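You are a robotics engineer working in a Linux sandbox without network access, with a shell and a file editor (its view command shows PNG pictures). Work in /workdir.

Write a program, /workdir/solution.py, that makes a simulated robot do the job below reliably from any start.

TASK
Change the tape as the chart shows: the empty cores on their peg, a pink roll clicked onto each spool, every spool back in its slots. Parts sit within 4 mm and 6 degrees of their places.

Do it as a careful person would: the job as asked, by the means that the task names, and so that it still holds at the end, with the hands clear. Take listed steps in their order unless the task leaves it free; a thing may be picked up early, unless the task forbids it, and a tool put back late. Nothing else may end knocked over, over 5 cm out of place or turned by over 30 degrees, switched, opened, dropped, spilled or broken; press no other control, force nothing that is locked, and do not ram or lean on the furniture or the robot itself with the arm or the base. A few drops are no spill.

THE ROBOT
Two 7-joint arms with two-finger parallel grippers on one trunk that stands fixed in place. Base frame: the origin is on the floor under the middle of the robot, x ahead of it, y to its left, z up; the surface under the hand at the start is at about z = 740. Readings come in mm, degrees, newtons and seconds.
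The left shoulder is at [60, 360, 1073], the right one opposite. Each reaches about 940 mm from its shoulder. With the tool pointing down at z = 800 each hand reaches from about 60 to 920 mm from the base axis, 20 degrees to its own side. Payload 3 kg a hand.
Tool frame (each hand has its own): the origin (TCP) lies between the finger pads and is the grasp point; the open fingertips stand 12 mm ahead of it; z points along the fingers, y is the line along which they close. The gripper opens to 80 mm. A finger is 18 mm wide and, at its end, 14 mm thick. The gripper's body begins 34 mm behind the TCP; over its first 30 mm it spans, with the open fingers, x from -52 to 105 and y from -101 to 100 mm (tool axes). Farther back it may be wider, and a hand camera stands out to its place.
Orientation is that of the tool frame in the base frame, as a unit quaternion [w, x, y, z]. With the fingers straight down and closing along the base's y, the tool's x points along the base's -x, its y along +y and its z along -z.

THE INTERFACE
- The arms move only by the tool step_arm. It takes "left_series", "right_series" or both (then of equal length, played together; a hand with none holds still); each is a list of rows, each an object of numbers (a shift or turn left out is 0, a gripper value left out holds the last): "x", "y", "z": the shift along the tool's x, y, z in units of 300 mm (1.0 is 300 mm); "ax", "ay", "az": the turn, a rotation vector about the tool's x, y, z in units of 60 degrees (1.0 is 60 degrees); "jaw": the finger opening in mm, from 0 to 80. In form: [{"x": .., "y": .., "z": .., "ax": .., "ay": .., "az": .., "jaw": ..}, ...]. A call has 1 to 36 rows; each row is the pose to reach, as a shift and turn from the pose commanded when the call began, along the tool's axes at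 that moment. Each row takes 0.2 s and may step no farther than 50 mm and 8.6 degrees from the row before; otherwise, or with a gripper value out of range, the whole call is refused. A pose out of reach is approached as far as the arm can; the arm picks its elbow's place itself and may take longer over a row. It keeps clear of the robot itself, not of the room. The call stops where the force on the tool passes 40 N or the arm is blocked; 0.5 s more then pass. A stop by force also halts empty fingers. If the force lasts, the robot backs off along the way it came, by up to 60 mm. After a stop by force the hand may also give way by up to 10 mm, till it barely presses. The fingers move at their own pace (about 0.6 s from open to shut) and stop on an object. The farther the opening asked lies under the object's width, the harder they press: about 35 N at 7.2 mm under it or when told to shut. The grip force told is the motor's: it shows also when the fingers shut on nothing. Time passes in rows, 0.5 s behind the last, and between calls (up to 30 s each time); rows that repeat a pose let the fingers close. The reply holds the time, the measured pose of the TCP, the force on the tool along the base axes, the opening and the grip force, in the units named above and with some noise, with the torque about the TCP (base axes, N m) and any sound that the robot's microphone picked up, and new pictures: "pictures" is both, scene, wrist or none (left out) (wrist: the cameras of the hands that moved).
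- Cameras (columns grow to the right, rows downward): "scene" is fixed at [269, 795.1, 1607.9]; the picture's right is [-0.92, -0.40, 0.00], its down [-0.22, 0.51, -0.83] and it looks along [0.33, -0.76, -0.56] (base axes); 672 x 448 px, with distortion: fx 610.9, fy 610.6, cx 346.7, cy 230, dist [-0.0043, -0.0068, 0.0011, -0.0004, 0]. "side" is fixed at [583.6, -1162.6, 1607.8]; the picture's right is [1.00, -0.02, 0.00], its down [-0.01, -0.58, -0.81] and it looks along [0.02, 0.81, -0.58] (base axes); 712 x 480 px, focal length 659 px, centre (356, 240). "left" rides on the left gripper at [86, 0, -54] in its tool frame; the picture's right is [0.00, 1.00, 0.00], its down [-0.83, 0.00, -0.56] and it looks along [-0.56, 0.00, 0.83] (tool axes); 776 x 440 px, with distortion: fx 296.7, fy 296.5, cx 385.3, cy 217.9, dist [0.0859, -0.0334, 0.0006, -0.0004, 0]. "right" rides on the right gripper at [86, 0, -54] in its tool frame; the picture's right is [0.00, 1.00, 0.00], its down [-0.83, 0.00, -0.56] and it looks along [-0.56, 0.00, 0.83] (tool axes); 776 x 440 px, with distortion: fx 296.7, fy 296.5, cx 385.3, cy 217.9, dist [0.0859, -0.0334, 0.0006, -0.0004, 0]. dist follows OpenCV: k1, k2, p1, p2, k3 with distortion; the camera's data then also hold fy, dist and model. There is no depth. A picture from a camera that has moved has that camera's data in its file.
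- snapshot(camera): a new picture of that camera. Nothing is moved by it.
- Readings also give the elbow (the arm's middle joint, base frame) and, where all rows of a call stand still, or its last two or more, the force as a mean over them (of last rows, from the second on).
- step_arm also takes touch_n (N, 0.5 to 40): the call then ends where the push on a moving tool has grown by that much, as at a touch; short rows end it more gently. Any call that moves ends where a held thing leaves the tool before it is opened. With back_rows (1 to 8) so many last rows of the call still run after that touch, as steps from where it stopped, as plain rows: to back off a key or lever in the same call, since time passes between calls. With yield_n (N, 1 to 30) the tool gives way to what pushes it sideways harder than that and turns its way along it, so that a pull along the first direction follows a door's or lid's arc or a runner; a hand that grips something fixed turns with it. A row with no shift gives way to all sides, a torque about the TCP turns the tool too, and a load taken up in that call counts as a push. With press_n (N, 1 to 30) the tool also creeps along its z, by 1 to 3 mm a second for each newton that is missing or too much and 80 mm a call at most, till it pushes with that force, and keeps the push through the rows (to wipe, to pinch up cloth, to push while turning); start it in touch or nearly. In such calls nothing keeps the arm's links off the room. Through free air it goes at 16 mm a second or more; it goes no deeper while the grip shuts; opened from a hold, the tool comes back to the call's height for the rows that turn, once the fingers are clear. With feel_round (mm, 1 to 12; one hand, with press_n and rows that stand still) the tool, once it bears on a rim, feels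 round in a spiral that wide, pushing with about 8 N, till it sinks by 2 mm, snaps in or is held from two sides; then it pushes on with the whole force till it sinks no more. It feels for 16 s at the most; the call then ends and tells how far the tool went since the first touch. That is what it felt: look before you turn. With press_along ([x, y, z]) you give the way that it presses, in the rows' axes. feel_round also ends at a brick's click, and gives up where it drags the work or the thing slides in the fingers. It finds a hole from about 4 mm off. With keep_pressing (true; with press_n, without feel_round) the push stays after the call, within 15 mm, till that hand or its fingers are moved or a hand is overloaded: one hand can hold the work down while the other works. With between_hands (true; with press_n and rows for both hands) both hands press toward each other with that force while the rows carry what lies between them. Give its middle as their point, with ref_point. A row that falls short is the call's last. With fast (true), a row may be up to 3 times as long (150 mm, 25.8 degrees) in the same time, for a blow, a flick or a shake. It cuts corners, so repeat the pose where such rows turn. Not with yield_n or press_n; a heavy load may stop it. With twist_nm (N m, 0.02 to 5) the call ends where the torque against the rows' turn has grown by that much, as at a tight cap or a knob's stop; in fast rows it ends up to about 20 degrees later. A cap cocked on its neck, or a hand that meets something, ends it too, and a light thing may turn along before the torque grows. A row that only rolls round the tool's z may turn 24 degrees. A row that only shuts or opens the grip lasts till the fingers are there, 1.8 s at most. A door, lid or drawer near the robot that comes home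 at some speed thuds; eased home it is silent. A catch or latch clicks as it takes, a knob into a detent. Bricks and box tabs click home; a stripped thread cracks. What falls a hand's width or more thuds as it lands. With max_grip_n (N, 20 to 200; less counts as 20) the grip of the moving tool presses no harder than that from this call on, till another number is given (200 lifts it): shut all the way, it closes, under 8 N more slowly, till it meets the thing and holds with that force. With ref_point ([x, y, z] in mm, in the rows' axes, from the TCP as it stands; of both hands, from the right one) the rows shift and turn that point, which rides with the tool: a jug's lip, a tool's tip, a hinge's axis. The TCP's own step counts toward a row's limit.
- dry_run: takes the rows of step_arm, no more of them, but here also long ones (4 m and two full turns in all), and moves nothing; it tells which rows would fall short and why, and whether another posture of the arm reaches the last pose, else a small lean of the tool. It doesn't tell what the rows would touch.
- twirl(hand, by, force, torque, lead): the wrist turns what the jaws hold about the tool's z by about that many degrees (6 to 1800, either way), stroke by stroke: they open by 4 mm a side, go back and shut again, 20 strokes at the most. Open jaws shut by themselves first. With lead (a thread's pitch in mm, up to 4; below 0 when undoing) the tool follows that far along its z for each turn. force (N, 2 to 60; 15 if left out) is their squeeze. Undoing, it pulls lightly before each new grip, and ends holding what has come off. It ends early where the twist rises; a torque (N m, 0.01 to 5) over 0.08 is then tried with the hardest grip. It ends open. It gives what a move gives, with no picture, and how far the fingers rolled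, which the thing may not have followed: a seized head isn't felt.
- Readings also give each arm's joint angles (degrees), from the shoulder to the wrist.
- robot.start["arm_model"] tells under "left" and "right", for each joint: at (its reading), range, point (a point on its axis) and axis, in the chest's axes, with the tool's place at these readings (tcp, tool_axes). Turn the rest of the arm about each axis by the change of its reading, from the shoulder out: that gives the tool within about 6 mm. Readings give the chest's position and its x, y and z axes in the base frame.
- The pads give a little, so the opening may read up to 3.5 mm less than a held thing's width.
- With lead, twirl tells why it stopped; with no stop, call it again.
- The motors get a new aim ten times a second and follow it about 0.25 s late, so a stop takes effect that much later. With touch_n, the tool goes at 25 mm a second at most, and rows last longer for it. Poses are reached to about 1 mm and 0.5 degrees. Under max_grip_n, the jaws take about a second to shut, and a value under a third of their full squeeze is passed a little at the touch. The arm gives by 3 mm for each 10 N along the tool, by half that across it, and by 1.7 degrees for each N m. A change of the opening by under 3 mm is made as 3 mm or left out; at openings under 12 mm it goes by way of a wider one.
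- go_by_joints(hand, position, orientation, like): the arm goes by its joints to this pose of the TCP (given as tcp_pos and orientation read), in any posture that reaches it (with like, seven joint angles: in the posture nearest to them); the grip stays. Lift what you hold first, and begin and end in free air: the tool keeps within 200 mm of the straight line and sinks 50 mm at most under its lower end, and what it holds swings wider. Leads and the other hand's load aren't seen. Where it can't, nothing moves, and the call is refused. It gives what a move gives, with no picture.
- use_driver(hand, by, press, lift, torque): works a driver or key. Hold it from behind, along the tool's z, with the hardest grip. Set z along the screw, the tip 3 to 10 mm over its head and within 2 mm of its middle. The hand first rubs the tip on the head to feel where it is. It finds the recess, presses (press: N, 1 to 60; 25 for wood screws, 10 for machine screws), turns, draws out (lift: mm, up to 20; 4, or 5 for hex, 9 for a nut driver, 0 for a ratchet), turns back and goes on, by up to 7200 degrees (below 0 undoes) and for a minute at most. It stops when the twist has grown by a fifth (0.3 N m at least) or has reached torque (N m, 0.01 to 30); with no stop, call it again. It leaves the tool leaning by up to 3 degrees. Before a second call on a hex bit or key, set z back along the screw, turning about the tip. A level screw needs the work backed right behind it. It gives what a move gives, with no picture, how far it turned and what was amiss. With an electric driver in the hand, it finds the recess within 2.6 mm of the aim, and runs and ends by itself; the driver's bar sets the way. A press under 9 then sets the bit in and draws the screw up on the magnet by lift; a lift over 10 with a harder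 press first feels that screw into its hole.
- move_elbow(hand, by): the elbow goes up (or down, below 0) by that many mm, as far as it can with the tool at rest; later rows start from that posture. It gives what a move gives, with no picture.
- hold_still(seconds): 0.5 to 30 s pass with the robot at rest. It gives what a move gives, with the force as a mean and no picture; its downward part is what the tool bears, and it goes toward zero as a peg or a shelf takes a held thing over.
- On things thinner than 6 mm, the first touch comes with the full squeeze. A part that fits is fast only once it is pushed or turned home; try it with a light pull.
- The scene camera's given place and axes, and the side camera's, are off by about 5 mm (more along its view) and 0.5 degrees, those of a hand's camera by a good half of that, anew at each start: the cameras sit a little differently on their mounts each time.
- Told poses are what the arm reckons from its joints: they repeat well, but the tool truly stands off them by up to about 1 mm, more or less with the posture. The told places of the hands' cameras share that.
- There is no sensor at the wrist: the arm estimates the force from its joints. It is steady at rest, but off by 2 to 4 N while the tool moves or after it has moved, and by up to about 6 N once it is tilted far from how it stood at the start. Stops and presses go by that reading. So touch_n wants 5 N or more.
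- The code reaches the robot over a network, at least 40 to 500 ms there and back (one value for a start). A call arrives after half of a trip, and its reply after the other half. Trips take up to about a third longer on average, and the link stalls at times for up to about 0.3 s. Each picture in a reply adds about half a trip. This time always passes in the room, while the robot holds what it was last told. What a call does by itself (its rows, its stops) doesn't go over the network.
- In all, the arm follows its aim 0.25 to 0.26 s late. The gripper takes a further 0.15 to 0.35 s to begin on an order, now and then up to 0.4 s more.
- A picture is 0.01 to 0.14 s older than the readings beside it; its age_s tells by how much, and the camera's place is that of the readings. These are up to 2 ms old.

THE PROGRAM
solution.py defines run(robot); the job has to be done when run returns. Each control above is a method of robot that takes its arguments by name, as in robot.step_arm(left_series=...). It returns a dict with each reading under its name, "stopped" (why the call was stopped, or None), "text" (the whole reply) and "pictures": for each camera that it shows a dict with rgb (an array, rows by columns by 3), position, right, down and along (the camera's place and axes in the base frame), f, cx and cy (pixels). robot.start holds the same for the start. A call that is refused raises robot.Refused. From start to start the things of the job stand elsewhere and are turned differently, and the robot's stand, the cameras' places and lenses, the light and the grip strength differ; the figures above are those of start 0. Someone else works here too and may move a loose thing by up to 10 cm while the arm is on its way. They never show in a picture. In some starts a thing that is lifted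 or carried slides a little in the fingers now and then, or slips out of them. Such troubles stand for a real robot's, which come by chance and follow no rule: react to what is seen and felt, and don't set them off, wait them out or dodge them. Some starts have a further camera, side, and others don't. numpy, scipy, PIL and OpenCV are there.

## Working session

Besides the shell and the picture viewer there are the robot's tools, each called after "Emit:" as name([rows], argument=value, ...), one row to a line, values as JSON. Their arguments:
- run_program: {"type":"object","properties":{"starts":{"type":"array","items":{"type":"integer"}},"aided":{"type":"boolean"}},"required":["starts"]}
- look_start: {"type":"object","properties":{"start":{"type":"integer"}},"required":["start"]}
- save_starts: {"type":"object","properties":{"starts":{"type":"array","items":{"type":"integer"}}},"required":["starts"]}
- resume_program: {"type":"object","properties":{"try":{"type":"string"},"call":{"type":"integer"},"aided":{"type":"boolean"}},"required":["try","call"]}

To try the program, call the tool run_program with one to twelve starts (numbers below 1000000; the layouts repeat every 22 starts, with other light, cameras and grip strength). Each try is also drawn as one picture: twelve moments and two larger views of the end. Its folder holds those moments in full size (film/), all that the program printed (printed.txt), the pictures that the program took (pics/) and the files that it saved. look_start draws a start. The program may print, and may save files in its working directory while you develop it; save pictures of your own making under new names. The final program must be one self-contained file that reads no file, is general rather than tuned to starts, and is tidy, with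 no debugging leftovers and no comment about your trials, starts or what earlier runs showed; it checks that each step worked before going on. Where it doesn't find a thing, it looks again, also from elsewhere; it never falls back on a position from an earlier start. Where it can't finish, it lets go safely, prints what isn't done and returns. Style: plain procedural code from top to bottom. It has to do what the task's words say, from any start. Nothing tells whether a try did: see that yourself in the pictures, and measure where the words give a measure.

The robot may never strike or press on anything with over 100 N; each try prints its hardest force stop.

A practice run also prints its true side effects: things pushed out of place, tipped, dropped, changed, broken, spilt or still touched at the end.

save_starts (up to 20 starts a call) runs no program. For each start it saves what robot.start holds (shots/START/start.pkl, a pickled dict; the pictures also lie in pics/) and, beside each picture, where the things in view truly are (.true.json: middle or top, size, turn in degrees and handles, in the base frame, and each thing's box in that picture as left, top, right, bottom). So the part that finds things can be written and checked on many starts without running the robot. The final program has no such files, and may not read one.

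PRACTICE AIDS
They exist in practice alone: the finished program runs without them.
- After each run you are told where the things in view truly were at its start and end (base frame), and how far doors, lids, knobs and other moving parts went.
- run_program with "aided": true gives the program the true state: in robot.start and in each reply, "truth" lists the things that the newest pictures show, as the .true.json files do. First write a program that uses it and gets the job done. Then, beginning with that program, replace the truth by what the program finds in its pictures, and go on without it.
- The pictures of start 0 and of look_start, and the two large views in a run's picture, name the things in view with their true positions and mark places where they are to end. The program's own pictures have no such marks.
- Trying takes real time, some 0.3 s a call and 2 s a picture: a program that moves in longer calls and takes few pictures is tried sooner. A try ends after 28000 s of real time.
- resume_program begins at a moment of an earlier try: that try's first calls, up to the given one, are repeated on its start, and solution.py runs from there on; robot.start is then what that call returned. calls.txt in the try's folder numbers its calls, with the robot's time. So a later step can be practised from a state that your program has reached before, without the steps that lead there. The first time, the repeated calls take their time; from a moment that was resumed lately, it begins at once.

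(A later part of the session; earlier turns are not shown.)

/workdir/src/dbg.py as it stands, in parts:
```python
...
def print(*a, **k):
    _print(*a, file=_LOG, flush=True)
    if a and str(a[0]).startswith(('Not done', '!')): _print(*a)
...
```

View /tmp/m.png

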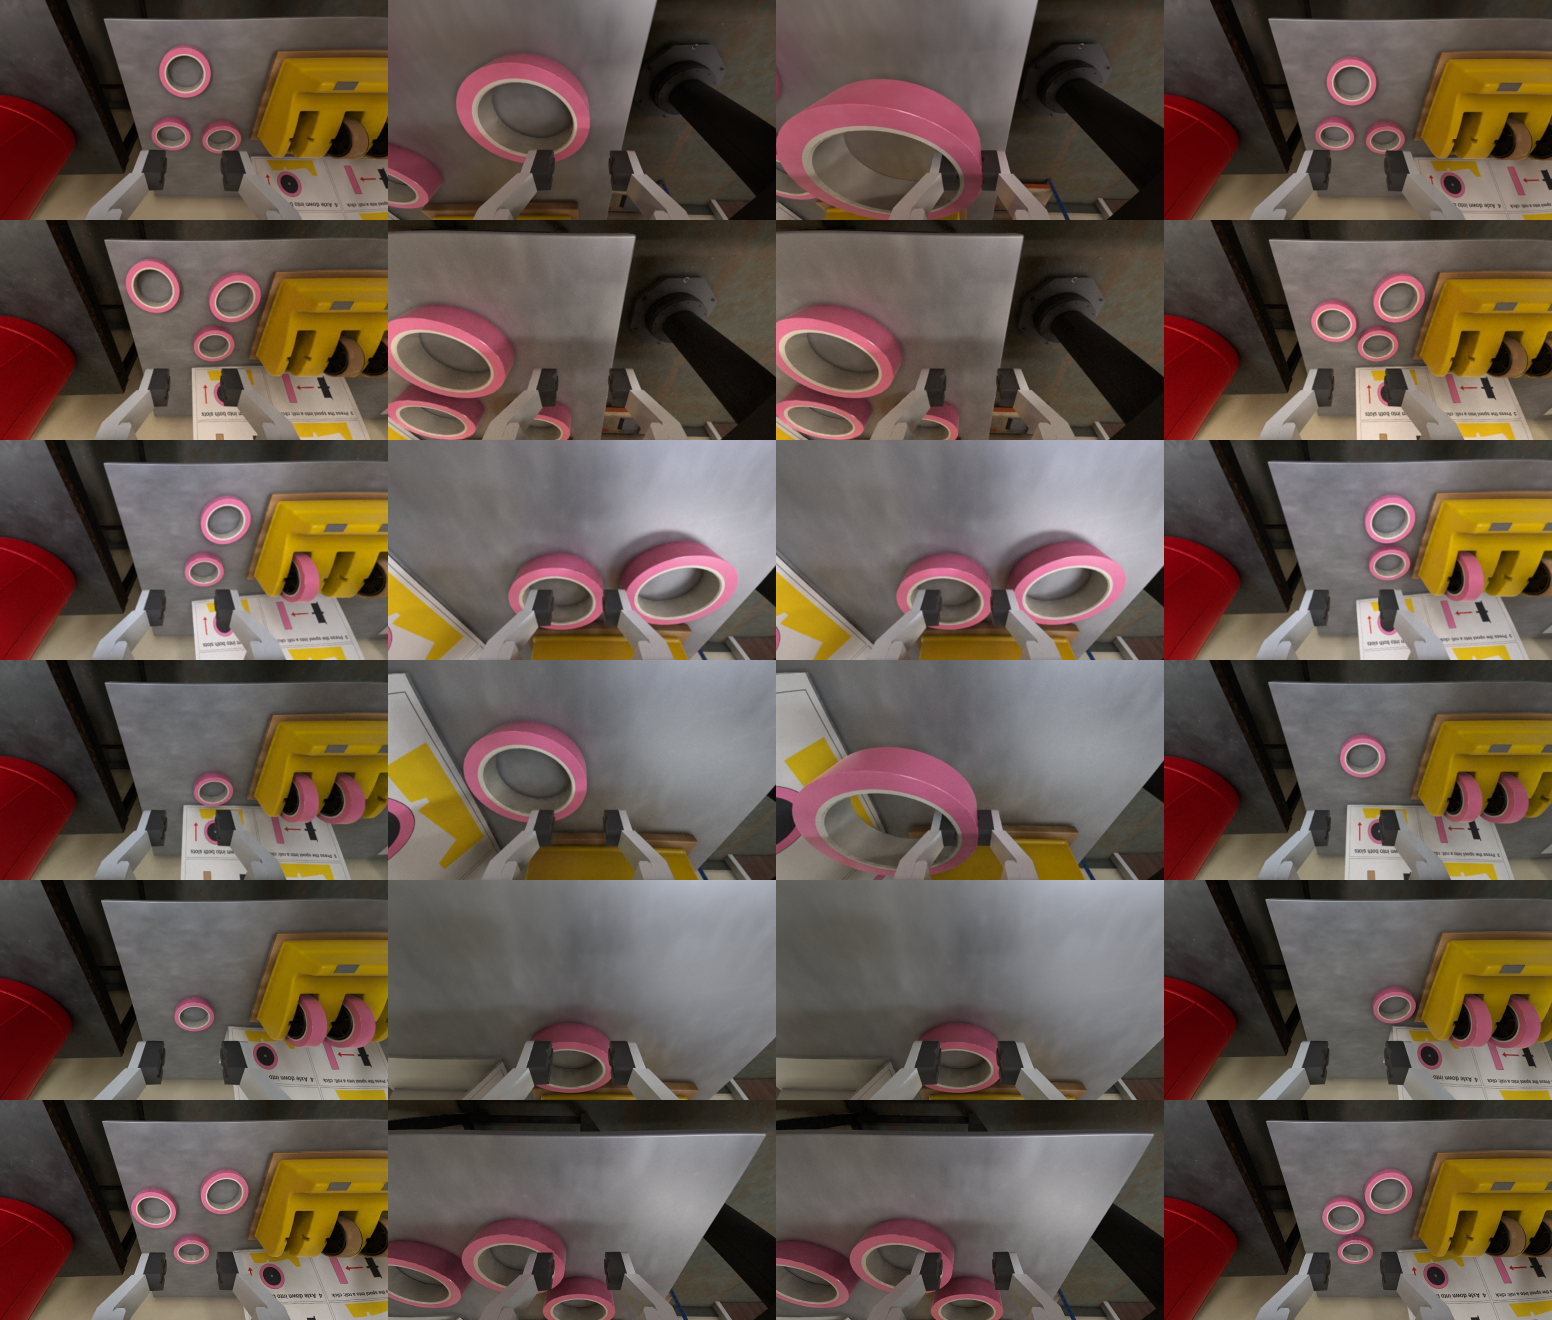

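Emit:
run_program(starts=[411,412,413,414,415,416,417,418,419,420,421])

```text
start 411: the program ran to its end; ended at 498 s after 311 calls; force stops 0; side effects: none; picture: runs/030_start411/film.png
truly, at the start (base frame, mm): tape spool middle [708.0, 78.0, 825.0], turned 155.0 degrees; empty core middle [708.0, 78.0, 824.0], turned 108.0 degrees; tape spool middle [708.0, 0.0, 825.0], turned 155.0 degrees; empty core middle [708.0, 0.0, 824.0], turned 108.0 degrees; tape spool middle [708.0, -78.0, 825.0], turned 156.0 degrees; empty core middle [708.0, -78.0, 824.0], turned 108.0 degrees; pink tape roll middle [606.0, -216.0, 752.0], turned -90.0 degrees; pink tape roll middle [800.0, -219.0, 752.0], turned -94.0 degrees; pink tape roll middle [780.0, -345.0, 752.0], turned -1.0 degrees; wide tape dispenser middle [676.0, 61.0, 797.0], turned -90.0 degrees; coupler ring middle [656.0, 360.0, 748.0], turned -90.0 degrees; bucket lid middle [753.0, -706.0, 1038.0], turned 0.0 degrees
truly, at the end (base frame, mm): tape spool middle [707.0, 78.0, 825.0], turned 0.0 degrees; empty core middle [676.0, 197.0, 814.0], turned 91.0 degrees; tape spool middle [709.0, 0.0, 825.0], turned 180.0 degrees; empty core middle [676.0, 192.0, 790.0], turned 92.0 degrees; tape spool middle [707.0, -79.0, 825.0], turned 0.0 degrees; empty core middle [677.0, 198.0, 766.0], turned 89.0 degrees; pink tape roll middle [709.0, 0.0, 825.0], turned 180.0 degrees; pink tape roll middle [707.0, 78.0, 825.0], turned 180.0 degrees; pink tape roll middle [707.0, -79.0, 825.0], turned 0.0 degrees; coupler ring middle [656.0, 360.0, 748.0], turned -90.0 degrees; gold icing tip middle [756.0, 375.0, 767.0], turned -90.0 degrees; coupler ring middle [656.0, 420.0,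 748.0], turned -90.0 degrees; silver icing tip middle [756.0, 425.0, 767.0], turned -90.0 degrees; wide tape dispenser middle [676.0, 62.0, 797.0], turned -90.0 degrees; nozzle stand middle [756.0, 425.0, 751.0], turned -90.0 degrees; black icing tip middle [756.0, 475.0, 767.0], turned -90.0 degrees

start 412: the program ran to its end; ended at 506 s after 295 calls; force stops 0; side effects: none; picture: runs/030_start412/film.png
truly, at the start (base frame, mm): tape spool middle [708.0, 28.0, 825.0], turned 155.0 degrees; empty core middle [708.0, 28.0, 824.0], turned 108.0 degrees; tape spool middle [708.0, -50.0, 825.0], turned 155.0 degrees; empty core middle [708.0, -50.0, 824.0], turned 108.0 degrees; tape spool middle [708.0, -128.0, 825.0], turned 156.0 degrees; empty core middle [708.0, -128.0, 824.0], turned 108.0 degrees; pink tape roll middle [626.0, -275.0, 752.0], turned -91.0 degrees; pink tape roll middle [769.0, -280.0, 752.0], turned -80.0 degrees; pink tape roll middle [603.0, -414.0, 752.0], turned 154.0 degrees; coupler ring middle [656.0, 430.0, 748.0], turned -90.0 degrees; icing caddy middle [736.0, 600.0, 760.0], turned -90.0 degrees; coupler ring middle [656.0, 370.0, 748.0], turned -90.0 degrees; bucket lid middle [753.0, -756.0, 1038.0], turned 0.0 degrees; black icing tip middle [756.0, 425.0, 767.0], turned -90.0 degrees; coupler ring middle [656.0, 310.0, 748.0], turned -90.0 degrees
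truly, at the end (base frame, mm): tape spool middle [707.0, 28.0, 825.0], turned 0.0 degrees; empty core middle [677.0, 143.0, 814.0], turned 82.0 degrees; tape spool middle [708.0, -52.0, 825.0], turned 0.0 degrees; empty core middle [675.0, 148.0, 790.0], turned 89.0 degrees; tape spool middle [708.0, -129.0, 825.0], turned 0.0 degrees; empty core middle [678.0, 147.0, 766.0], turned 92.0 degrees; pink tape roll middle [708.0, -52.0, 825.0], turned 180.0 degrees; pink tape roll middle [707.0, 28.0, 825.0], turned 180.0 degrees; pink tape roll middle [708.0, -129.0, 825.0], turned 0.0 degrees; coupler ring middle [656.0, 310.0, 748.0], turned -90.0 degrees; gold icing tip middle [756.0, 325.0, 767.0], turned -90.0 degrees; wide tape dispenser middle [676.0, 12.0, 797.0], turned -90.0 degrees; nozzle stand middle [756.0, 375.0, 751.0], turned -90.0 degrees; tape chart middle [978.0, -25.0, 873.0], turned -89.0 degrees; bucket lid middle [753.0, -756.0, 1038.0], turned 0.0 degrees

start 413: the program ran to its end; ended at 476 s after 286 calls; force stops 0; side effects: none; picture: runs/030_start413/film.png
truly, at the start (base frame, mm): tape spool middle [708.0, 78.0, 825.0], turned 155.0 degrees; empty core middle [708.0, 78.0, 824.0], turned 108.0 degrees; tape spool middle [708.0, 0.0, 825.0], turned 155.0 degrees; empty core middle [708.0, 0.0, 824.0], turned 108.0 degrees; tape spool middle [708.0, -78.0, 825.0], turned 156.0 degrees; empty core middle [708.0, -78.0, 824.0], turned 108.0 degrees; pink tape roll middle [591.0, -211.0, 752.0], turned -82.0 degrees; pink tape roll middle [733.0, -213.0, 752.0], turned -107.0 degrees; pink tape roll middle [659.0, -363.0, 752.0], turned -95.0 degrees; wide tape dispenser middle [676.0, 61.0, 797.0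], turned -90.0 degrees; coupler ring middle [656.0, 360.0, 748.0], turned -90.0 degrees; coupler ring middle [656.0, 420.0, 748.0], turned -90.0 degrees; gold icing tip middle [756.0, 375.0, 767.0], turned -90.0 degrees; silver icing tip middle [756.0, 425.0, 767.0], turned -90.0 degrees; coupler ring middle [656.0, 480.0, 748.0], turned -90.0 degrees
truly, at the end (base frame, mm): tape spool middle [707.0, 77.0, 825.0], turned 0.0 degrees; empty core middle [675.0, 193.0, 814.0], turned 94.0 degrees; tape spool middle [708.0, -1.0, 825.0], turned -1.0 degrees; empty core middle [677.0, 197.0, 790.0], turned 97.0 degrees; tape spool middle [708.0, -79.0, 825.0], turned 0.0 degrees; empty core middle [677.0, 193.0, 766.0], turned 77.0 degrees; pink tape roll middle [708.0, -1.0, 825.0], turned 179.0 degrees; pink tape roll middle [707.0, 77.0, 825.0], turned 180.0 degrees; pink tape roll middle [708.0, -79.0, 825.0], turned 180.0 degrees; coupler ring middle [656.0, 360.0, 748.0], turned -90.0 degrees; gold icing tip middle [756.0, 375.0, 767.0], turned -90.0 degrees; coupler ring middle [656.0, 420.0, 748.0], turned -90.0 degrees; silver icing tip middle [756.0, 425.0, 767.0], turned -90.0 degrees; wide tape dispenser middle [676.0, 62.0, 797.0], turned -90.0 degrees; nozzle stand middle [756.0, 425.0, 751.0], turned -90.0 degrees; black icing tip middle [756.0, 475.0, 767.0], turned -90.0 degrees

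start 414: the program ran to its end; ended at 486 s after 286 calls; force stops 0; side effects: none; picture: runs/030_start414/film.png
truly, at the start (base frame, mm): tape spool middle [708.0, 78.0, 825.0], turned 155.0 degrees; empty core middle [708.0, 78.0, 824.0], turned 108.0 degrees; tape spool middle [708.0, 0.0, 825.0], turned 155.0 degrees; empty core middle [708.0, 0.0, 824.0], turned 108.0 degrees; tape spool middle [708.0, -78.0, 825.0], turned 156.0 degrees; empty core middle [708.0, -78.0, 824.0], turned 108.0 degrees; pink tape roll middle [580.0, -219.0, 752.0], turned -91.0 degrees; pink tape roll middle [831.0, -281.0, 752.0], turned 157.0 degrees; pink tape roll middle [611.0, -360.0, 752.0], turned -163.0 degrees; wide tape dispenser middle [676.0, 61.0, 797.0], turned -90.0 degrees; coupler ring middle [656.0, 360.0, 748.0], turned -90.0 degrees; coupler ring middle [656.0, 420.0, 748.0], turned -90.0 degrees; gold icing tip middle [756.0, 375.0, 767.0], turned -90.0 degrees; silver icing tip middle [756.0, 425.0, 767.0], turned -90.0 degrees; bucket lid middle [753.0, -706.0, 1038.0], turned 0.0 degrees; coupler ring middle [656.0, 480.0, 748.0], turned -90.0 degrees
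truly, at the end (base frame, mm): tape spool middle [707.0, 76.0, 825.0], turned 0.0 degrees; empty core middle [676.0, 193.0, 814.0], turned 93.0 degrees; tape spool middle [708.0, -1.0, 825.0], turned 179.0 degrees; empty core middle [676.0, 198.0, 790.0], turned 93.0 degrees; tape spool middle [707.0, -79.0, 825.0], turned 0.0 degrees; empty core middle [677.0, 194.0, 766.0], turned 93.0 degrees; pink tape roll middle [707.0, -79.0, 825.0], turned 180.0 degrees; pink tape roll middle [708.0, -1.0, 825.0], turned -1.0 degrees; pink tape roll middle [707.0, 76.0, 825.0], turned -180.0 degrees; coupler ring middle [656.0, 360.0, 748.0], turned -90.0 degrees; gold icing tip middle [756.0, 375.0, 767.0], turned -90.0 degrees; coupler ring middle [656.0, 420.0, 748.0], turned -90.0 degrees; silver icing tip middle [756.0, 425.0, 767.0], turned -90.0 degrees; wide tape dispenser middle [676.0, 62.0, 797.0], turned -90.0 degrees; nozzle stand middle [756.0, 425.0, 751.0], turned -90.0 degrees; black icing tip middle [756.0, 475.0, 767.0], turned -90.0 degrees

start 415: the program ran to its end; ended at 411 s after 279 calls; force stops 0; side effects: none; picture: runs/030_start415/film.png
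truly, at the start (base frame, mm): tape spool middle [708.0, 78.0, 825.0], turned 155.0 degrees; empty core middle [708.0, 78.0, 824.0], turned 108.0 degrees; tape spool middle [708.0, 0.0, 825.0], turned 155.0 degrees; empty core middle [708.0, 0.0, 824.0], turned 108.0 degrees; tape spool middle [708.0, -78.0, 825.0], turned 156.0 degrees; empty core middle [708.0, -78.0, 824.0], turned 108.0 degrees; pink tape roll middle [593.0, -209.0, 752.0], turned -98.0 degrees; pink tape roll middle [836.0, -279.0, 752.0], turned 139.0 degrees; pink tape roll middle [649.0, -365.0, 752.0], turned -81.0 degrees; wide tape dispenser middle [676.0, 61.0, 797.0], turned -90.0 degrees; coupler ring middle [656.0, 360.0, 748.0], turned -90.0 degrees; gold icing tip middle [756.0, 375.0, 767.0], turned -90.0 degrees; tape chart middle [963.0, 103.0, 873.0], turned -84.0 degrees; coupler ring middle [656.0, 420.0, 748.0], turned -90.0 degrees; silver icing tip middle [756.0, 425.0, 767.0], turned -90.0 degrees; nozzle stand middle [756.0, 425.0, 751.0], turned -90.0 degrees
truly, at the end (base frame, mm): tape spool middle [708.0, 77.0, 825.0], turned 179.0 degrees; empty core middle [676.0, 193.0, 814.0], turned 95.0 degrees; tape spool middle [709.0, -1.0, 825.0], turned 180.0 degrees; empty core middle [673.0, 194.0, 790.0], turned 84.0 degrees; tape spool middle [707.0, -80.0, 825.0], turned 0.0 degrees; empty core middle [673.0, 194.0, 766.0], turned 86.0 degrees; pink tape roll middle [709.0, -1.0, 825.0], turned 180.0 degrees; pink tape roll middle [708.0, 77.0, 825.0], turned -1.0 degrees; pink tape roll middle [707.0, -80.0, 825.0], turned 180.0 degrees; coupler ring middle [656.0, 360.0, 748.0], turned -90.0 degrees; gold icing tip middle [756.0, 375.0, 767.0], turned -90.0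 degrees; coupler ring middle [656.0, 420.0, 748.0], turned -90.0 degrees; silver icing tip middle [756.0, 425.0, 767.0], turned -90.0 degrees; wide tape dispenser middle [676.0, 62.0, 797.0], turned -90.0 degrees; nozzle stand middle [756.0, 425.0, 751.0], turned -90.0 degrees; coupler ring middle [656.0, 480.0, 748.0], turned -90.0 degrees

start 416: the program ran to its end; ended at 449 s after 290 calls; force stops 0; side effects: none; picture: runs/030_start416/film.png
truly, at the start (base frame, mm): tape spool middle [708.0, 78.0, 825.0], turned 155.0 degrees; empty core middle [708.0, 78.0, 824.0], turned 108.0 degrees; tape spool middle [708.0, 0.0, 825.0], turned 155.0 degrees; empty core middle [708.0, 0.0, 824.0], turned 108.0 degrees; tape spool middle [708.0, -78.0, 825.0], turned 156.0 degrees; empty core middle [708.0, -78.0, 824.0], turned 108.0 degrees; pink tape roll middle [614.0, -233.0, 752.0], turned -73.0 degrees; pink tape roll middle [746.0, -216.0, 752.0], turned -90.0 degrees; pink tape roll middle [772.0, -379.0, 752.0], turned 177.0 degrees; wide tape dispenser middle [676.0, 61.0, 797.0], turned -90.0 degrees
truly, at the end (base frame, mm): tape spool middle [707.0, 77.0, 825.0], turned 180.0 degrees; empty core middle [675.0, 193.0, 814.0], turned 89.0 degrees; tape spool middle [707.0, 0.0, 825.0], turned 0.0 degrees; empty core middle [677.0, 193.0, 790.0], turned 90.0 degrees; tape spool middle [708.0, -79.0, 825.0], turned 179.0 degrees; empty core middle [676.0, 197.0, 766.0], turned 95.0 degrees; pink tape roll middle [708.0, -79.0, 825.0], turned 179.0 degrees; pink tape roll middle [707.0, 77.0, 825.0], turned 180.0 degrees; pink tape roll middle [707.0, 0.0, 825.0], turned 180.0 degrees; wide tape dispenser middle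 [676.0, 62.0, 797.0], turned -90.0 degrees; tape chart middle [958.0, 15.0, 873.0], turned -79.0 degrees; bucket lid middle [753.0, -706.0, 1038.0], turned 0.0 degrees

start 417: the program ran to its end; ended at 469 s after 279 calls; force stops 0; side effects: none; picture: runs/030_start417/film.png
truly, at the start (base frame, mm): tape spool middle [708.0, 78.0, 825.0], turned 155.0 degrees; empty core middle [708.0, 78.0, 824.0], turned 108.0 degrees; tape spool middle [708.0, 0.0, 825.0], turned 155.0 degrees; empty core middle [708.0, 0.0, 824.0], turned 108.0 degrees; tape spool middle [708.0, -78.0, 825.0], turned 156.0 degrees; empty core middle [708.0, -78.0, 824.0], turned 108.0 degrees; pink tape roll middle [618.0, -228.0, 752.0], turned -81.0 degrees; pink tape roll middle [792.0, -216.0, 752.0], turned -111.0 degrees; pink tape roll middle [766.0, -369.0, 752.0], turned -170.0 degrees; wide tape dispenser middle [676.0, 61.0, 797.0], turned -90.0 degrees; coupler ring middle [656.0, 360.0, 748.0], turned -90.0 degrees; gold icing tip middle [756.0, 375.0, 767.0], turned -90.0 degrees; coupler ring middle [656.0, 420.0, 748.0], turned -90.0 degrees; silver icing tip middle [756.0, 425.0, 767.0], turned -90.0 degrees
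truly, at the end (base frame, mm): tape spool middle [708.0, 78.0, 825.0], turned 180.0 degrees; empty core middle [675.0, 192.0, 814.0], turned 94.0 degrees; tape spool middle [708.0, 0.0, 825.0], turned 180.0 degrees; empty core middle [676.0, 198.0, 790.0], turned 98.0 degrees; tape spool middle [707.0, -80.0, 825.0], turned -1.0 degrees; empty core middle [678.0, 197.0, 766.0], turned 77.0 degrees; pink tape roll middle [707.0, -80.0, 825.0], turned 179.0 degrees; pink tape roll middle [708.0, 78.0, 825.0], turned 180.0 degrees; pink tape roll middle [708.0, 0.0, 825.0], turned 0.0 degrees; coupler ring middle [656.0, 360.0, 748.0], turned -90.0 degrees; gold icing tip middle [756.0, 375.0, 767.0], turned -90.0 degrees; coupler ring middle [656.0, 420.0, 748.0], turned -90.0 degrees; silver icing tip middle [756.0, 425.0, 767.0], turned -90.0 degrees; wide tape dispenser middle [676.0, 62.0, 797.0], turned -90.0 degrees; nozzle stand middle [756.0, 425.0, 751.0], turned -90.0 degrees; coupler ring middle [656.0, 480.0, 748.0], turned -90.0 degrees

start 418: the program ran to its end; ended at 451 s after 280 calls; force stops 0; side effects: none; picture: runs/030_start418/film.png
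truly, at the start (base frame, mm): tape spool middle [708.0, 78.0, 825.0], turned 155.0 degrees; empty core middle [708.0, 78.0, 824.0], turned 108.0 degrees; tape spool middle [708.0, 0.0, 825.0], turned 155.0 degrees; empty core middle [708.0, 0.0, 824.0], turned 108.0 degrees; tape spool middle [708.0, -78.0, 825.0], turned 156.0 degrees; empty core middle [708.0, -78.0, 824.0], turned 108.0 degrees; pink tape roll middle [607.0, -237.0, 752.0], turned -7.0 degrees; pink tape roll middle [764.0, -230.0, 752.0], turned 43.0 degrees; pink tape roll middle [589.0, -372.0, 752.0], turned 175.0 degrees; coupler ring middle [656.0, 480.0, 748.0], turned -90.0 degrees; coupler ring middle [656.0, 420.0, 748.0], turned -90.0 degrees; icing caddy middle [736.0, 650.0, 760.0], turned -90.0 degrees; coupler ring middle [656.0, 360.0, 748.0], turned -90.0 degrees; black icing tip middle [756.0, 475.0, 767.0], turned -90.0 degrees
truly, at the end (base frame, mm): tape spool middle [707.0, 77.0, 825.0], turned 0.0 degrees; empty core middle [675.0, 193.0, 814.0], turned 102.0 degrees; tape spool middle [707.0, 0.0, 825.0], turned 0.0 degrees; empty core middle [675.0, 197.0, 790.0], turned 90.0 degrees; tape spool middle [707.0, -79.0, 825.0], turned 0.0 degrees; empty core middle [679.0, 196.0, 766.0], turned 78.0 degrees; pink tape roll middle [707.0, 0.0, 825.0], turned 180.0 degrees; pink tape roll middle [707.0, 77.0, 825.0], turned 0.0 degrees; pink tape roll middle [707.0, -79.0, 825.0], turned -180.0 degrees; coupler ring middle [656.0, 360.0, 748.0], turned -90.0 degrees; gold icing tip middle [756.0, 375.0, 767.0], turned -90.0 degrees; coupler ring middle [656.0, 420.0, 748.0], turned -90.0 degrees; silver icing tip middle [756.0, 425.0, 767.0], turned -90.0 degrees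; wide tape dispenser middle [676.0, 62.0, 797.0], turned -90.0 degrees; nozzle stand middle [756.0, 425.0, 751.0], turned -90.0 degrees; coupler ring middle [656.0, 480.0, 748.0], turned -90.0 degrees

start 419: the program ran to its end; ended at 431 s after 290 calls; force stops 0; side effects: none; picture: runs/030_start419/film.png
truly, at the start (base frame, mm): tape spool middle [708.0, 78.0, 825.0], turned 155.0 degrees; empty core middle [708.0, 78.0, 824.0], turned 108.0 degrees; tape spool middle [708.0, 0.0, 825.0], turned 155.0 degrees; empty core middle [708.0, 0.0, 824.0], turned 108.0 degrees; tape spool middle [708.0, -78.0, 825.0], turned 156.0 degrees; empty core middle [708.0, -78.0, 824.0], turned 108.0 degrees; pink tape roll middle [584.0, -236.0, 752.0], turned -86.0 degrees; pink tape roll middle [791.0, -207.0, 752.0], turned -81.0 degrees; pink tape roll middle [759.0, -351.0, 752.0], turned 64.0 degrees; wide tape dispenser middle [676.0, 61.0, 797.0], turned -90.0 degrees; coupler ring middle [656.0, 360.0, 748.0], turned -90.0 degrees; gold icing tip middle [756.0, 375.0, 767.0], turned -90.0 degrees; bucket lid middle [753.0, -706.0, 1038.0], turned 0.0 degrees; coupler ring middle [656.0, 420.0, 748.0], turned -90.0 degrees; silver icing tip middle [756.0, 425.0, 767.0], turned -90.0 degrees; red bucket middle [753.0, -706.0, 888.0], turned 0.0 degrees
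truly, at the end (base frame, mm): tape spool middle [709.0, 77.0, 825.0], turned -180.0 degrees; empty core middle [674.0, 193.0, 814.0], turned 89.0 degrees; tape spool middle [707.0, -1.0, 825.0], turned 0.0 degrees; empty core middle [673.0, 196.0, 790.0], turned 86.0 degrees; tape spool middle [708.0, -77.0, 825.0], turned 180.0 degrees; empty core middle [676.0, 198.0, 766.0], turned 95.0 degrees; pink tape roll middle [708.0, -77.0, 825.0], turned 180.0 degrees; pink tape roll middle [709.0, 77.0, 825.0], turned -180.0 degrees; pink tape roll middle [707.0, -1.0, 825.0], turned 0.0 degrees; coupler ring middle [656.0, 360.0, 748.0], turned -90.0 degrees; gold icing tip middle [756.0, 375.0, 767.0], turned -90.0 degrees; coupler ring middle [656.0, 420.0, 748.0], turned -90.0 degrees; silver icing tip middle [756.0, 425.0, 767.0], turned -90.0 degrees; wide tape dispenser middle [676.0, 62.0, 797.0], turned -90.0 degrees; nozzle stand middle [756.0, 425.0, 751.0], turned -90.0 degrees; coupler ring middle [656.0, 480.0, 748.0], turned -90.0 degrees

start 420: the program ran to its end; ended at 478 s after 292 calls; force stops 0; side effects: none; picture: runs/030_start420/film.png
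truly, at the start (base frame, mm): tape spool middle [708.0, 78.0, 825.0], turned 155.0 degrees; empty core middle [708.0, 78.0, 824.0], turned 108.0 degrees; tape spool middle [708.0, 0.0, 825.0], turned 155.0 degrees; empty core middle [708.0, 0.0, 824.0], turned 108.0 degrees; tape spool middle [708.0, -78.0, 825.0], turned 156.0 degrees; empty core middle [708.0, -78.0, 824.0], turned 108.0 degrees; pink tape roll middle [627.0, -219.0, 752.0], turned -89.0 degrees; pink tape roll middle [786.0, -215.0, 752.0], turned 17.0 degrees; pink tape roll middle [723.0, -377.0, 752.0], turned 105.0 degrees; wide tape dispenser middle [676.0, 61.0, 797.0], turned -90.0 degrees; coupler ring middle [656.0, 360.0, 748.0], turned -90.0 degrees; bucket lid middle [753.0, -706.0, 1038.0], turned 0.0 degrees; gold icing tip middle [756.0, 375.0, 767.0], turned -90.0 degrees; coupler ring middle [656.0, 420.0, 748.0], turned -90.0 degrees; silver icing tip middle [756.0, 425.0, 767.0], turned -90.0 degrees; red bucket middle [753.0, -706.0, 888.0], turned 0.0 degrees
truly, at the end (base frame, mm): tape spool middle [708.0, 80.0, 825.0], turned 1.0 degrees; empty core middle [676.0, 197.0, 814.0], turned 91.0 degrees; tape spool middle [708.0, -1.0, 825.0], turned 180.0 degrees; empty core middle [678.0, 193.0, 790.0], turned 77.0 degrees; tape spool middle [707.0, -77.0, 825.0], turned 0.0 degrees; empty core middle [678.0, 197.0, 766.0], turned 94.0 degrees; pink tape roll middle [708.0, -1.0, 825.0], turned 180.0 degrees; pink tape roll middle [708.0, 80.0, 825.0], turned 1.0 degrees; pink tape roll middle [707.0, -77.0, 825.0], turned 0.0 degrees; coupler ring middle [656.0, 360.0, 748.0], turned -90.0 degrees; gold icing tip middle [756.0, 375.0, 767.0], turned -90.0 degrees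; coupler ring middle [656.0, 420.0, 748.0], turned -90.0 degrees; silver icing tip middle [756.0, 425.0, 767.0], turned -90.0 degrees; wide tape dispenser middle [676.0, 62.0, 797.0], turned -90.0 degrees; nozzle stand middle [756.0, 425.0, 751.0], turned -90.0 degrees; coupler ring middle [656.0, 480.0, 748.0], turned -90.0 degrees

start 421: the program ran to its end; ended at 444 s after 292 calls; force stops 0; side effects: none; picture: runs/030_start421/film.png
truly, at the start (base frame, mm): tape spool middle [708.0, 78.0, 825.0], turned 155.0 degrees; empty core middle [708.0, 78.0, 824.0], turned 108.0 degrees; tape spool middle [708.0, 0.0, 825.0], turned 155.0 degrees; empty core middle [708.0, 0.0, 824.0], turned 108.0 degrees; tape spool middle [708.0, -78.0, 825.0], turned 156.0 degrees; empty core middle [708.0, -78.0, 824.0], turned 108.0 degrees; pink tape roll middle [616.0, -208.0, 752.0], turned -92.0 degrees; pink tape roll middle [746.0, -216.0, 752.0], turned -90.0 degrees; pink tape roll middle [733.0, -356.0, 752.0], turned 50.0 degrees; wide tape dispenser middle [676.0, 61.0, 797.0], turned -90.0 degrees; coupler ring middle [656.0, 360.0, 748.0], turned -90.0 degrees; bucket lid middle [753.0, -706.0, 1038.0], turned 0.0 degrees; gold icing tip middle [756.0, 375.0, 767.0], turned -90.0 degrees; coupler ring middle [656.0, 420.0, 748.0], turned -90.0 degrees; red bucket middle [753.0, -706.0, 888.0], turned 0.0 degrees; silver icing tip middle [756.0, 425.0, 767.0], turned -90.0 degrees
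truly, at the end (base frame, mm): tape spool middle [708.0, 77.0, 825.0], turned 179.0 degrees; empty core middle [677.0, 193.0, 814.0], turned 94.0 degrees; tape spool middle [708.0, -1.0, 825.0], turned 179.0 degrees; empty core middle [678.0, 194.0, 790.0], turned 98.0 degrees; tape spool middle [707.0, -79.0, 825.0], turned 0.0 degrees; empty core middle [678.0, 196.0, 766.0], turned 82.0 degrees; pink tape roll middle [707.0, -79.0, 825.0], turned 180.0 degrees; pink tape roll middle [708.0, 77.0, 825.0], turned 180.0 degrees; pink tape roll middle [708.0, -1.0, 825.0], turned -1.0 degrees; coupler ring middle [656.0, 360.0, 748.0], turned -90.0 degrees; gold icing tip middle [756.0, 375.0, 767.0], turned -90.0 degrees; coupler ring middle [656.0, 420.0, 748.0], turned -90.0 degrees; silver icing tip middle [756.0, 425.0, 767.0], turned -90.0 degrees; wide tape dispenser middle [676.0, 62.0, 797.0], turned -90.0 degrees; nozzle stand middle [756.0, 425.0, 751.0], turned -90.0 degrees; black icing tip middle [756.0, 475.0, 767.0], turned -90.0 degrees
```

```bash
cd /workdir; cmp solution.py runs/030_start421/solution.py && cmp solution.py runs/029_start400/solution.py && echo same file; cat runs/030*/printed.txt | wc -c; python3 - <<'E'
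import glob,json,os,re
import numpy as np, cv2
rows=[]
for d in sorted(glob.glob('/workdir/runs/029*')+glob.glob('/workdir/runs/030*')):
    P=[p for p in sorted(glob.glob(d+'/pics/*.png')) if not os.path.basename(p).startswith('000')]
    seq=''.join(os.path.basename(p).split('_')[1][0] for p in P)
    print(d[-3:],' '.join('%s%d'%(m[0][0],len(m[0])) for m in re.finditer('l+|r+',seq)))
    if '030_' in d:
        for m in re.finditer('l{6,}(r{5,})',seq):
            Q=P[m.start(1):m.end(1)]; k=len(Q)-4
            im=np.hstack([cv2.resize(cv2.imread(p),(310,176)) for p in (Q[0],Q[min(2,k-1)],Q[k-1],Q[k])]); cv2.putText(im,d[-3:]+' '+' '.join(os.path.basename(p)[:3] for p in Q),(4,16),0,.5,(255,255,255),1); rows.append(im)
cv2.imwrite('/tmp/m.png',np.vstack(rows))
E
```

```text
same file
0
400 l1 r4 l7 r4 l1 r1 l4 r5 l7 r4 l1 r1 l4 r5 l7 r4 l1 r1 l3 r4
401 l1 r4 l7 r4 l1 r1 l4 r5 l7 r4 l1 r1 l4 r5 l7 r4 l1 r1 l4 r4
402 l1 r4 l7 r8 l1 r1 l3 r5 l7 r4 l1 r1 l4 r5 l7 r4 l1 r1 l4 r4
403 l1 r4 l7 r4 l1 r1 l4 r5 l7 r4 l1 r1 l4 r5 l7 r4 l1 r1 l4 r4
404 l1 r4 l7 r7 l1 r1 l4 r5 l7 r4 l1 r1 l5 r1 l4 r5 l7 r4 l1 r1 l4 r4
405 l1 r4 l8 r4 l1 r1 l4 r5 l7 r7 l1 r1 l4 r5 l7 r4 l1 r1 l4 r4
406 l1 r4 l7 r4 l1 r1 l4 r5 l7 r4 l1 r1 l4 r5 l7 r4 l1 r1 l5 r1 l4 r4
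407 l1 r4 l7 r4 l1 r1 l4 r5 l7 r4 l1 r1 l4 r5 l7 r4 l1 r1 l4 r4
408 l1 r4 l7 r4 l1 r1 l5 r1 l4 r5 l7 r4 l1 r1 l4 r5 l7 r8 l1 r1 l4 r4
409 l1 r4 l7 r4 l1 r1 l4 r5 l7 r4 l1 r1 l4 r5 l7 r7 l1 r1 l4 r4
410 l1 r4 l7 r7 l1 r1 l4 r5 l7 r4 l1 r1 l4 r5 l7 r4 l1 r1 l4 r4
411 l1 r4 l7 r4 l1 r1 l5 r1 l5 r1 l4 r5 l7 r4 l1 r1 l4 r5 l7 r4 l1 r1 l4 r4
412 l1 r4 l7 r4 l1 r1 l4 r5 l7 r4 l1 r1 l5 r1 l4 r5 l7 r4 l1 r1 l4 r4
413 l1 r4 l7 r4 l1 r1 l4 r6 l7 r4 l1 r1 l4 r5 l7 r4 l1 r1 l4 r4
414 l1 r4 l7 r4 l1 r1 l4 r5 l7 r4 l1 r1 l4 r6 l7 r4 l1 r1 l4 r4
415 l1 r4 l7 r4 l1 r1 l4 r5 l7 r4 l1 r1 l4 r5 l7 r4 l1 r1 l4 r4
416 l1 r4 l7 r7 l1 r1 l4 r5 l7 r4 l1 r1 l4 r5 l7 r4 l1 r1 l4 r4
417 l1 r4 l7 r4 l1 r1 l4 r5 l7 r4 l1 r1 l4 r5 l7 r4 l1 r1 l4 r4
418 l1 r4 l7 r4 l1 r1 l4 r5 l7 r4 l1 r1 l4 r5 l7 r4 l1 r1 l4 r4
419 l1 r4 l7 r4 l1 r1 l4 r5 l7 r7 l1 r1 l4 r5 l7 r4 l1 r1 l4 r4
420 l1 r4 l7 r4 l1 r1 l4 r5 l7 r4 l1 r1 l4 r5 l7 r8 l1 r1 l4 r4
421 l1 r4 l7 r4 l1 r1 l4 r5 l7 r4 l1 r1 l4 r5 l7 r8 l1 r1 l4 r4
```

View /tmp/m.png

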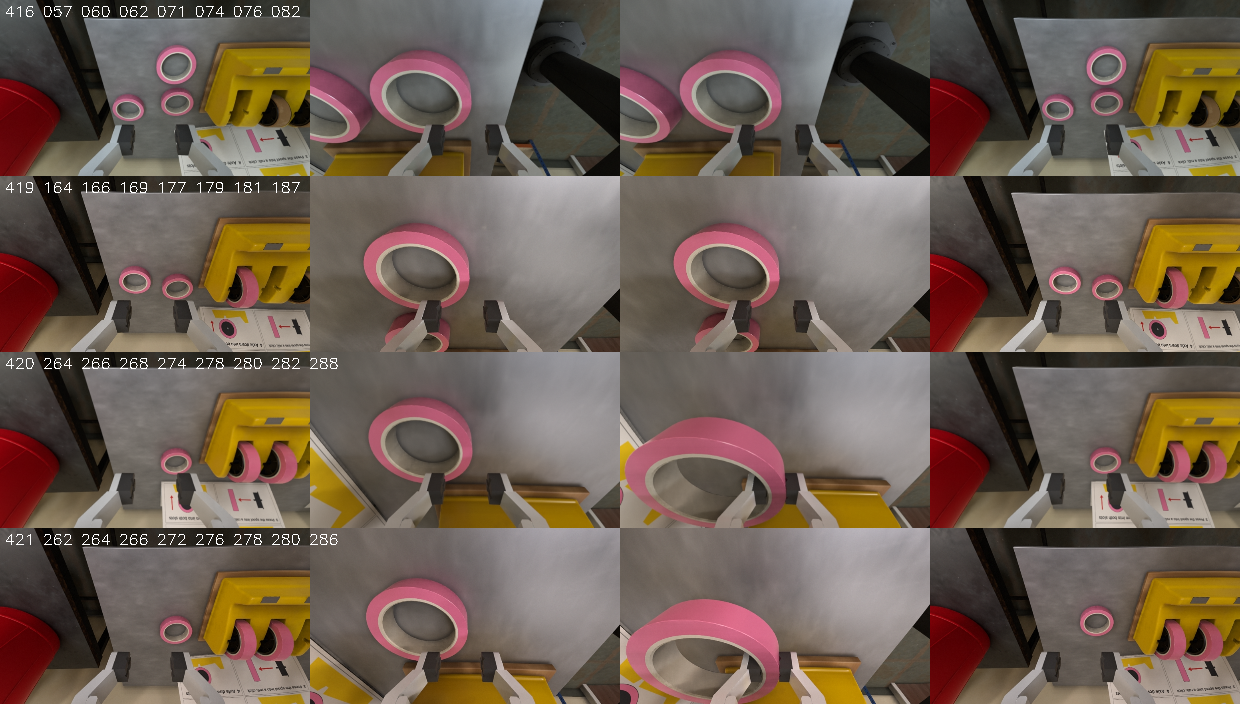

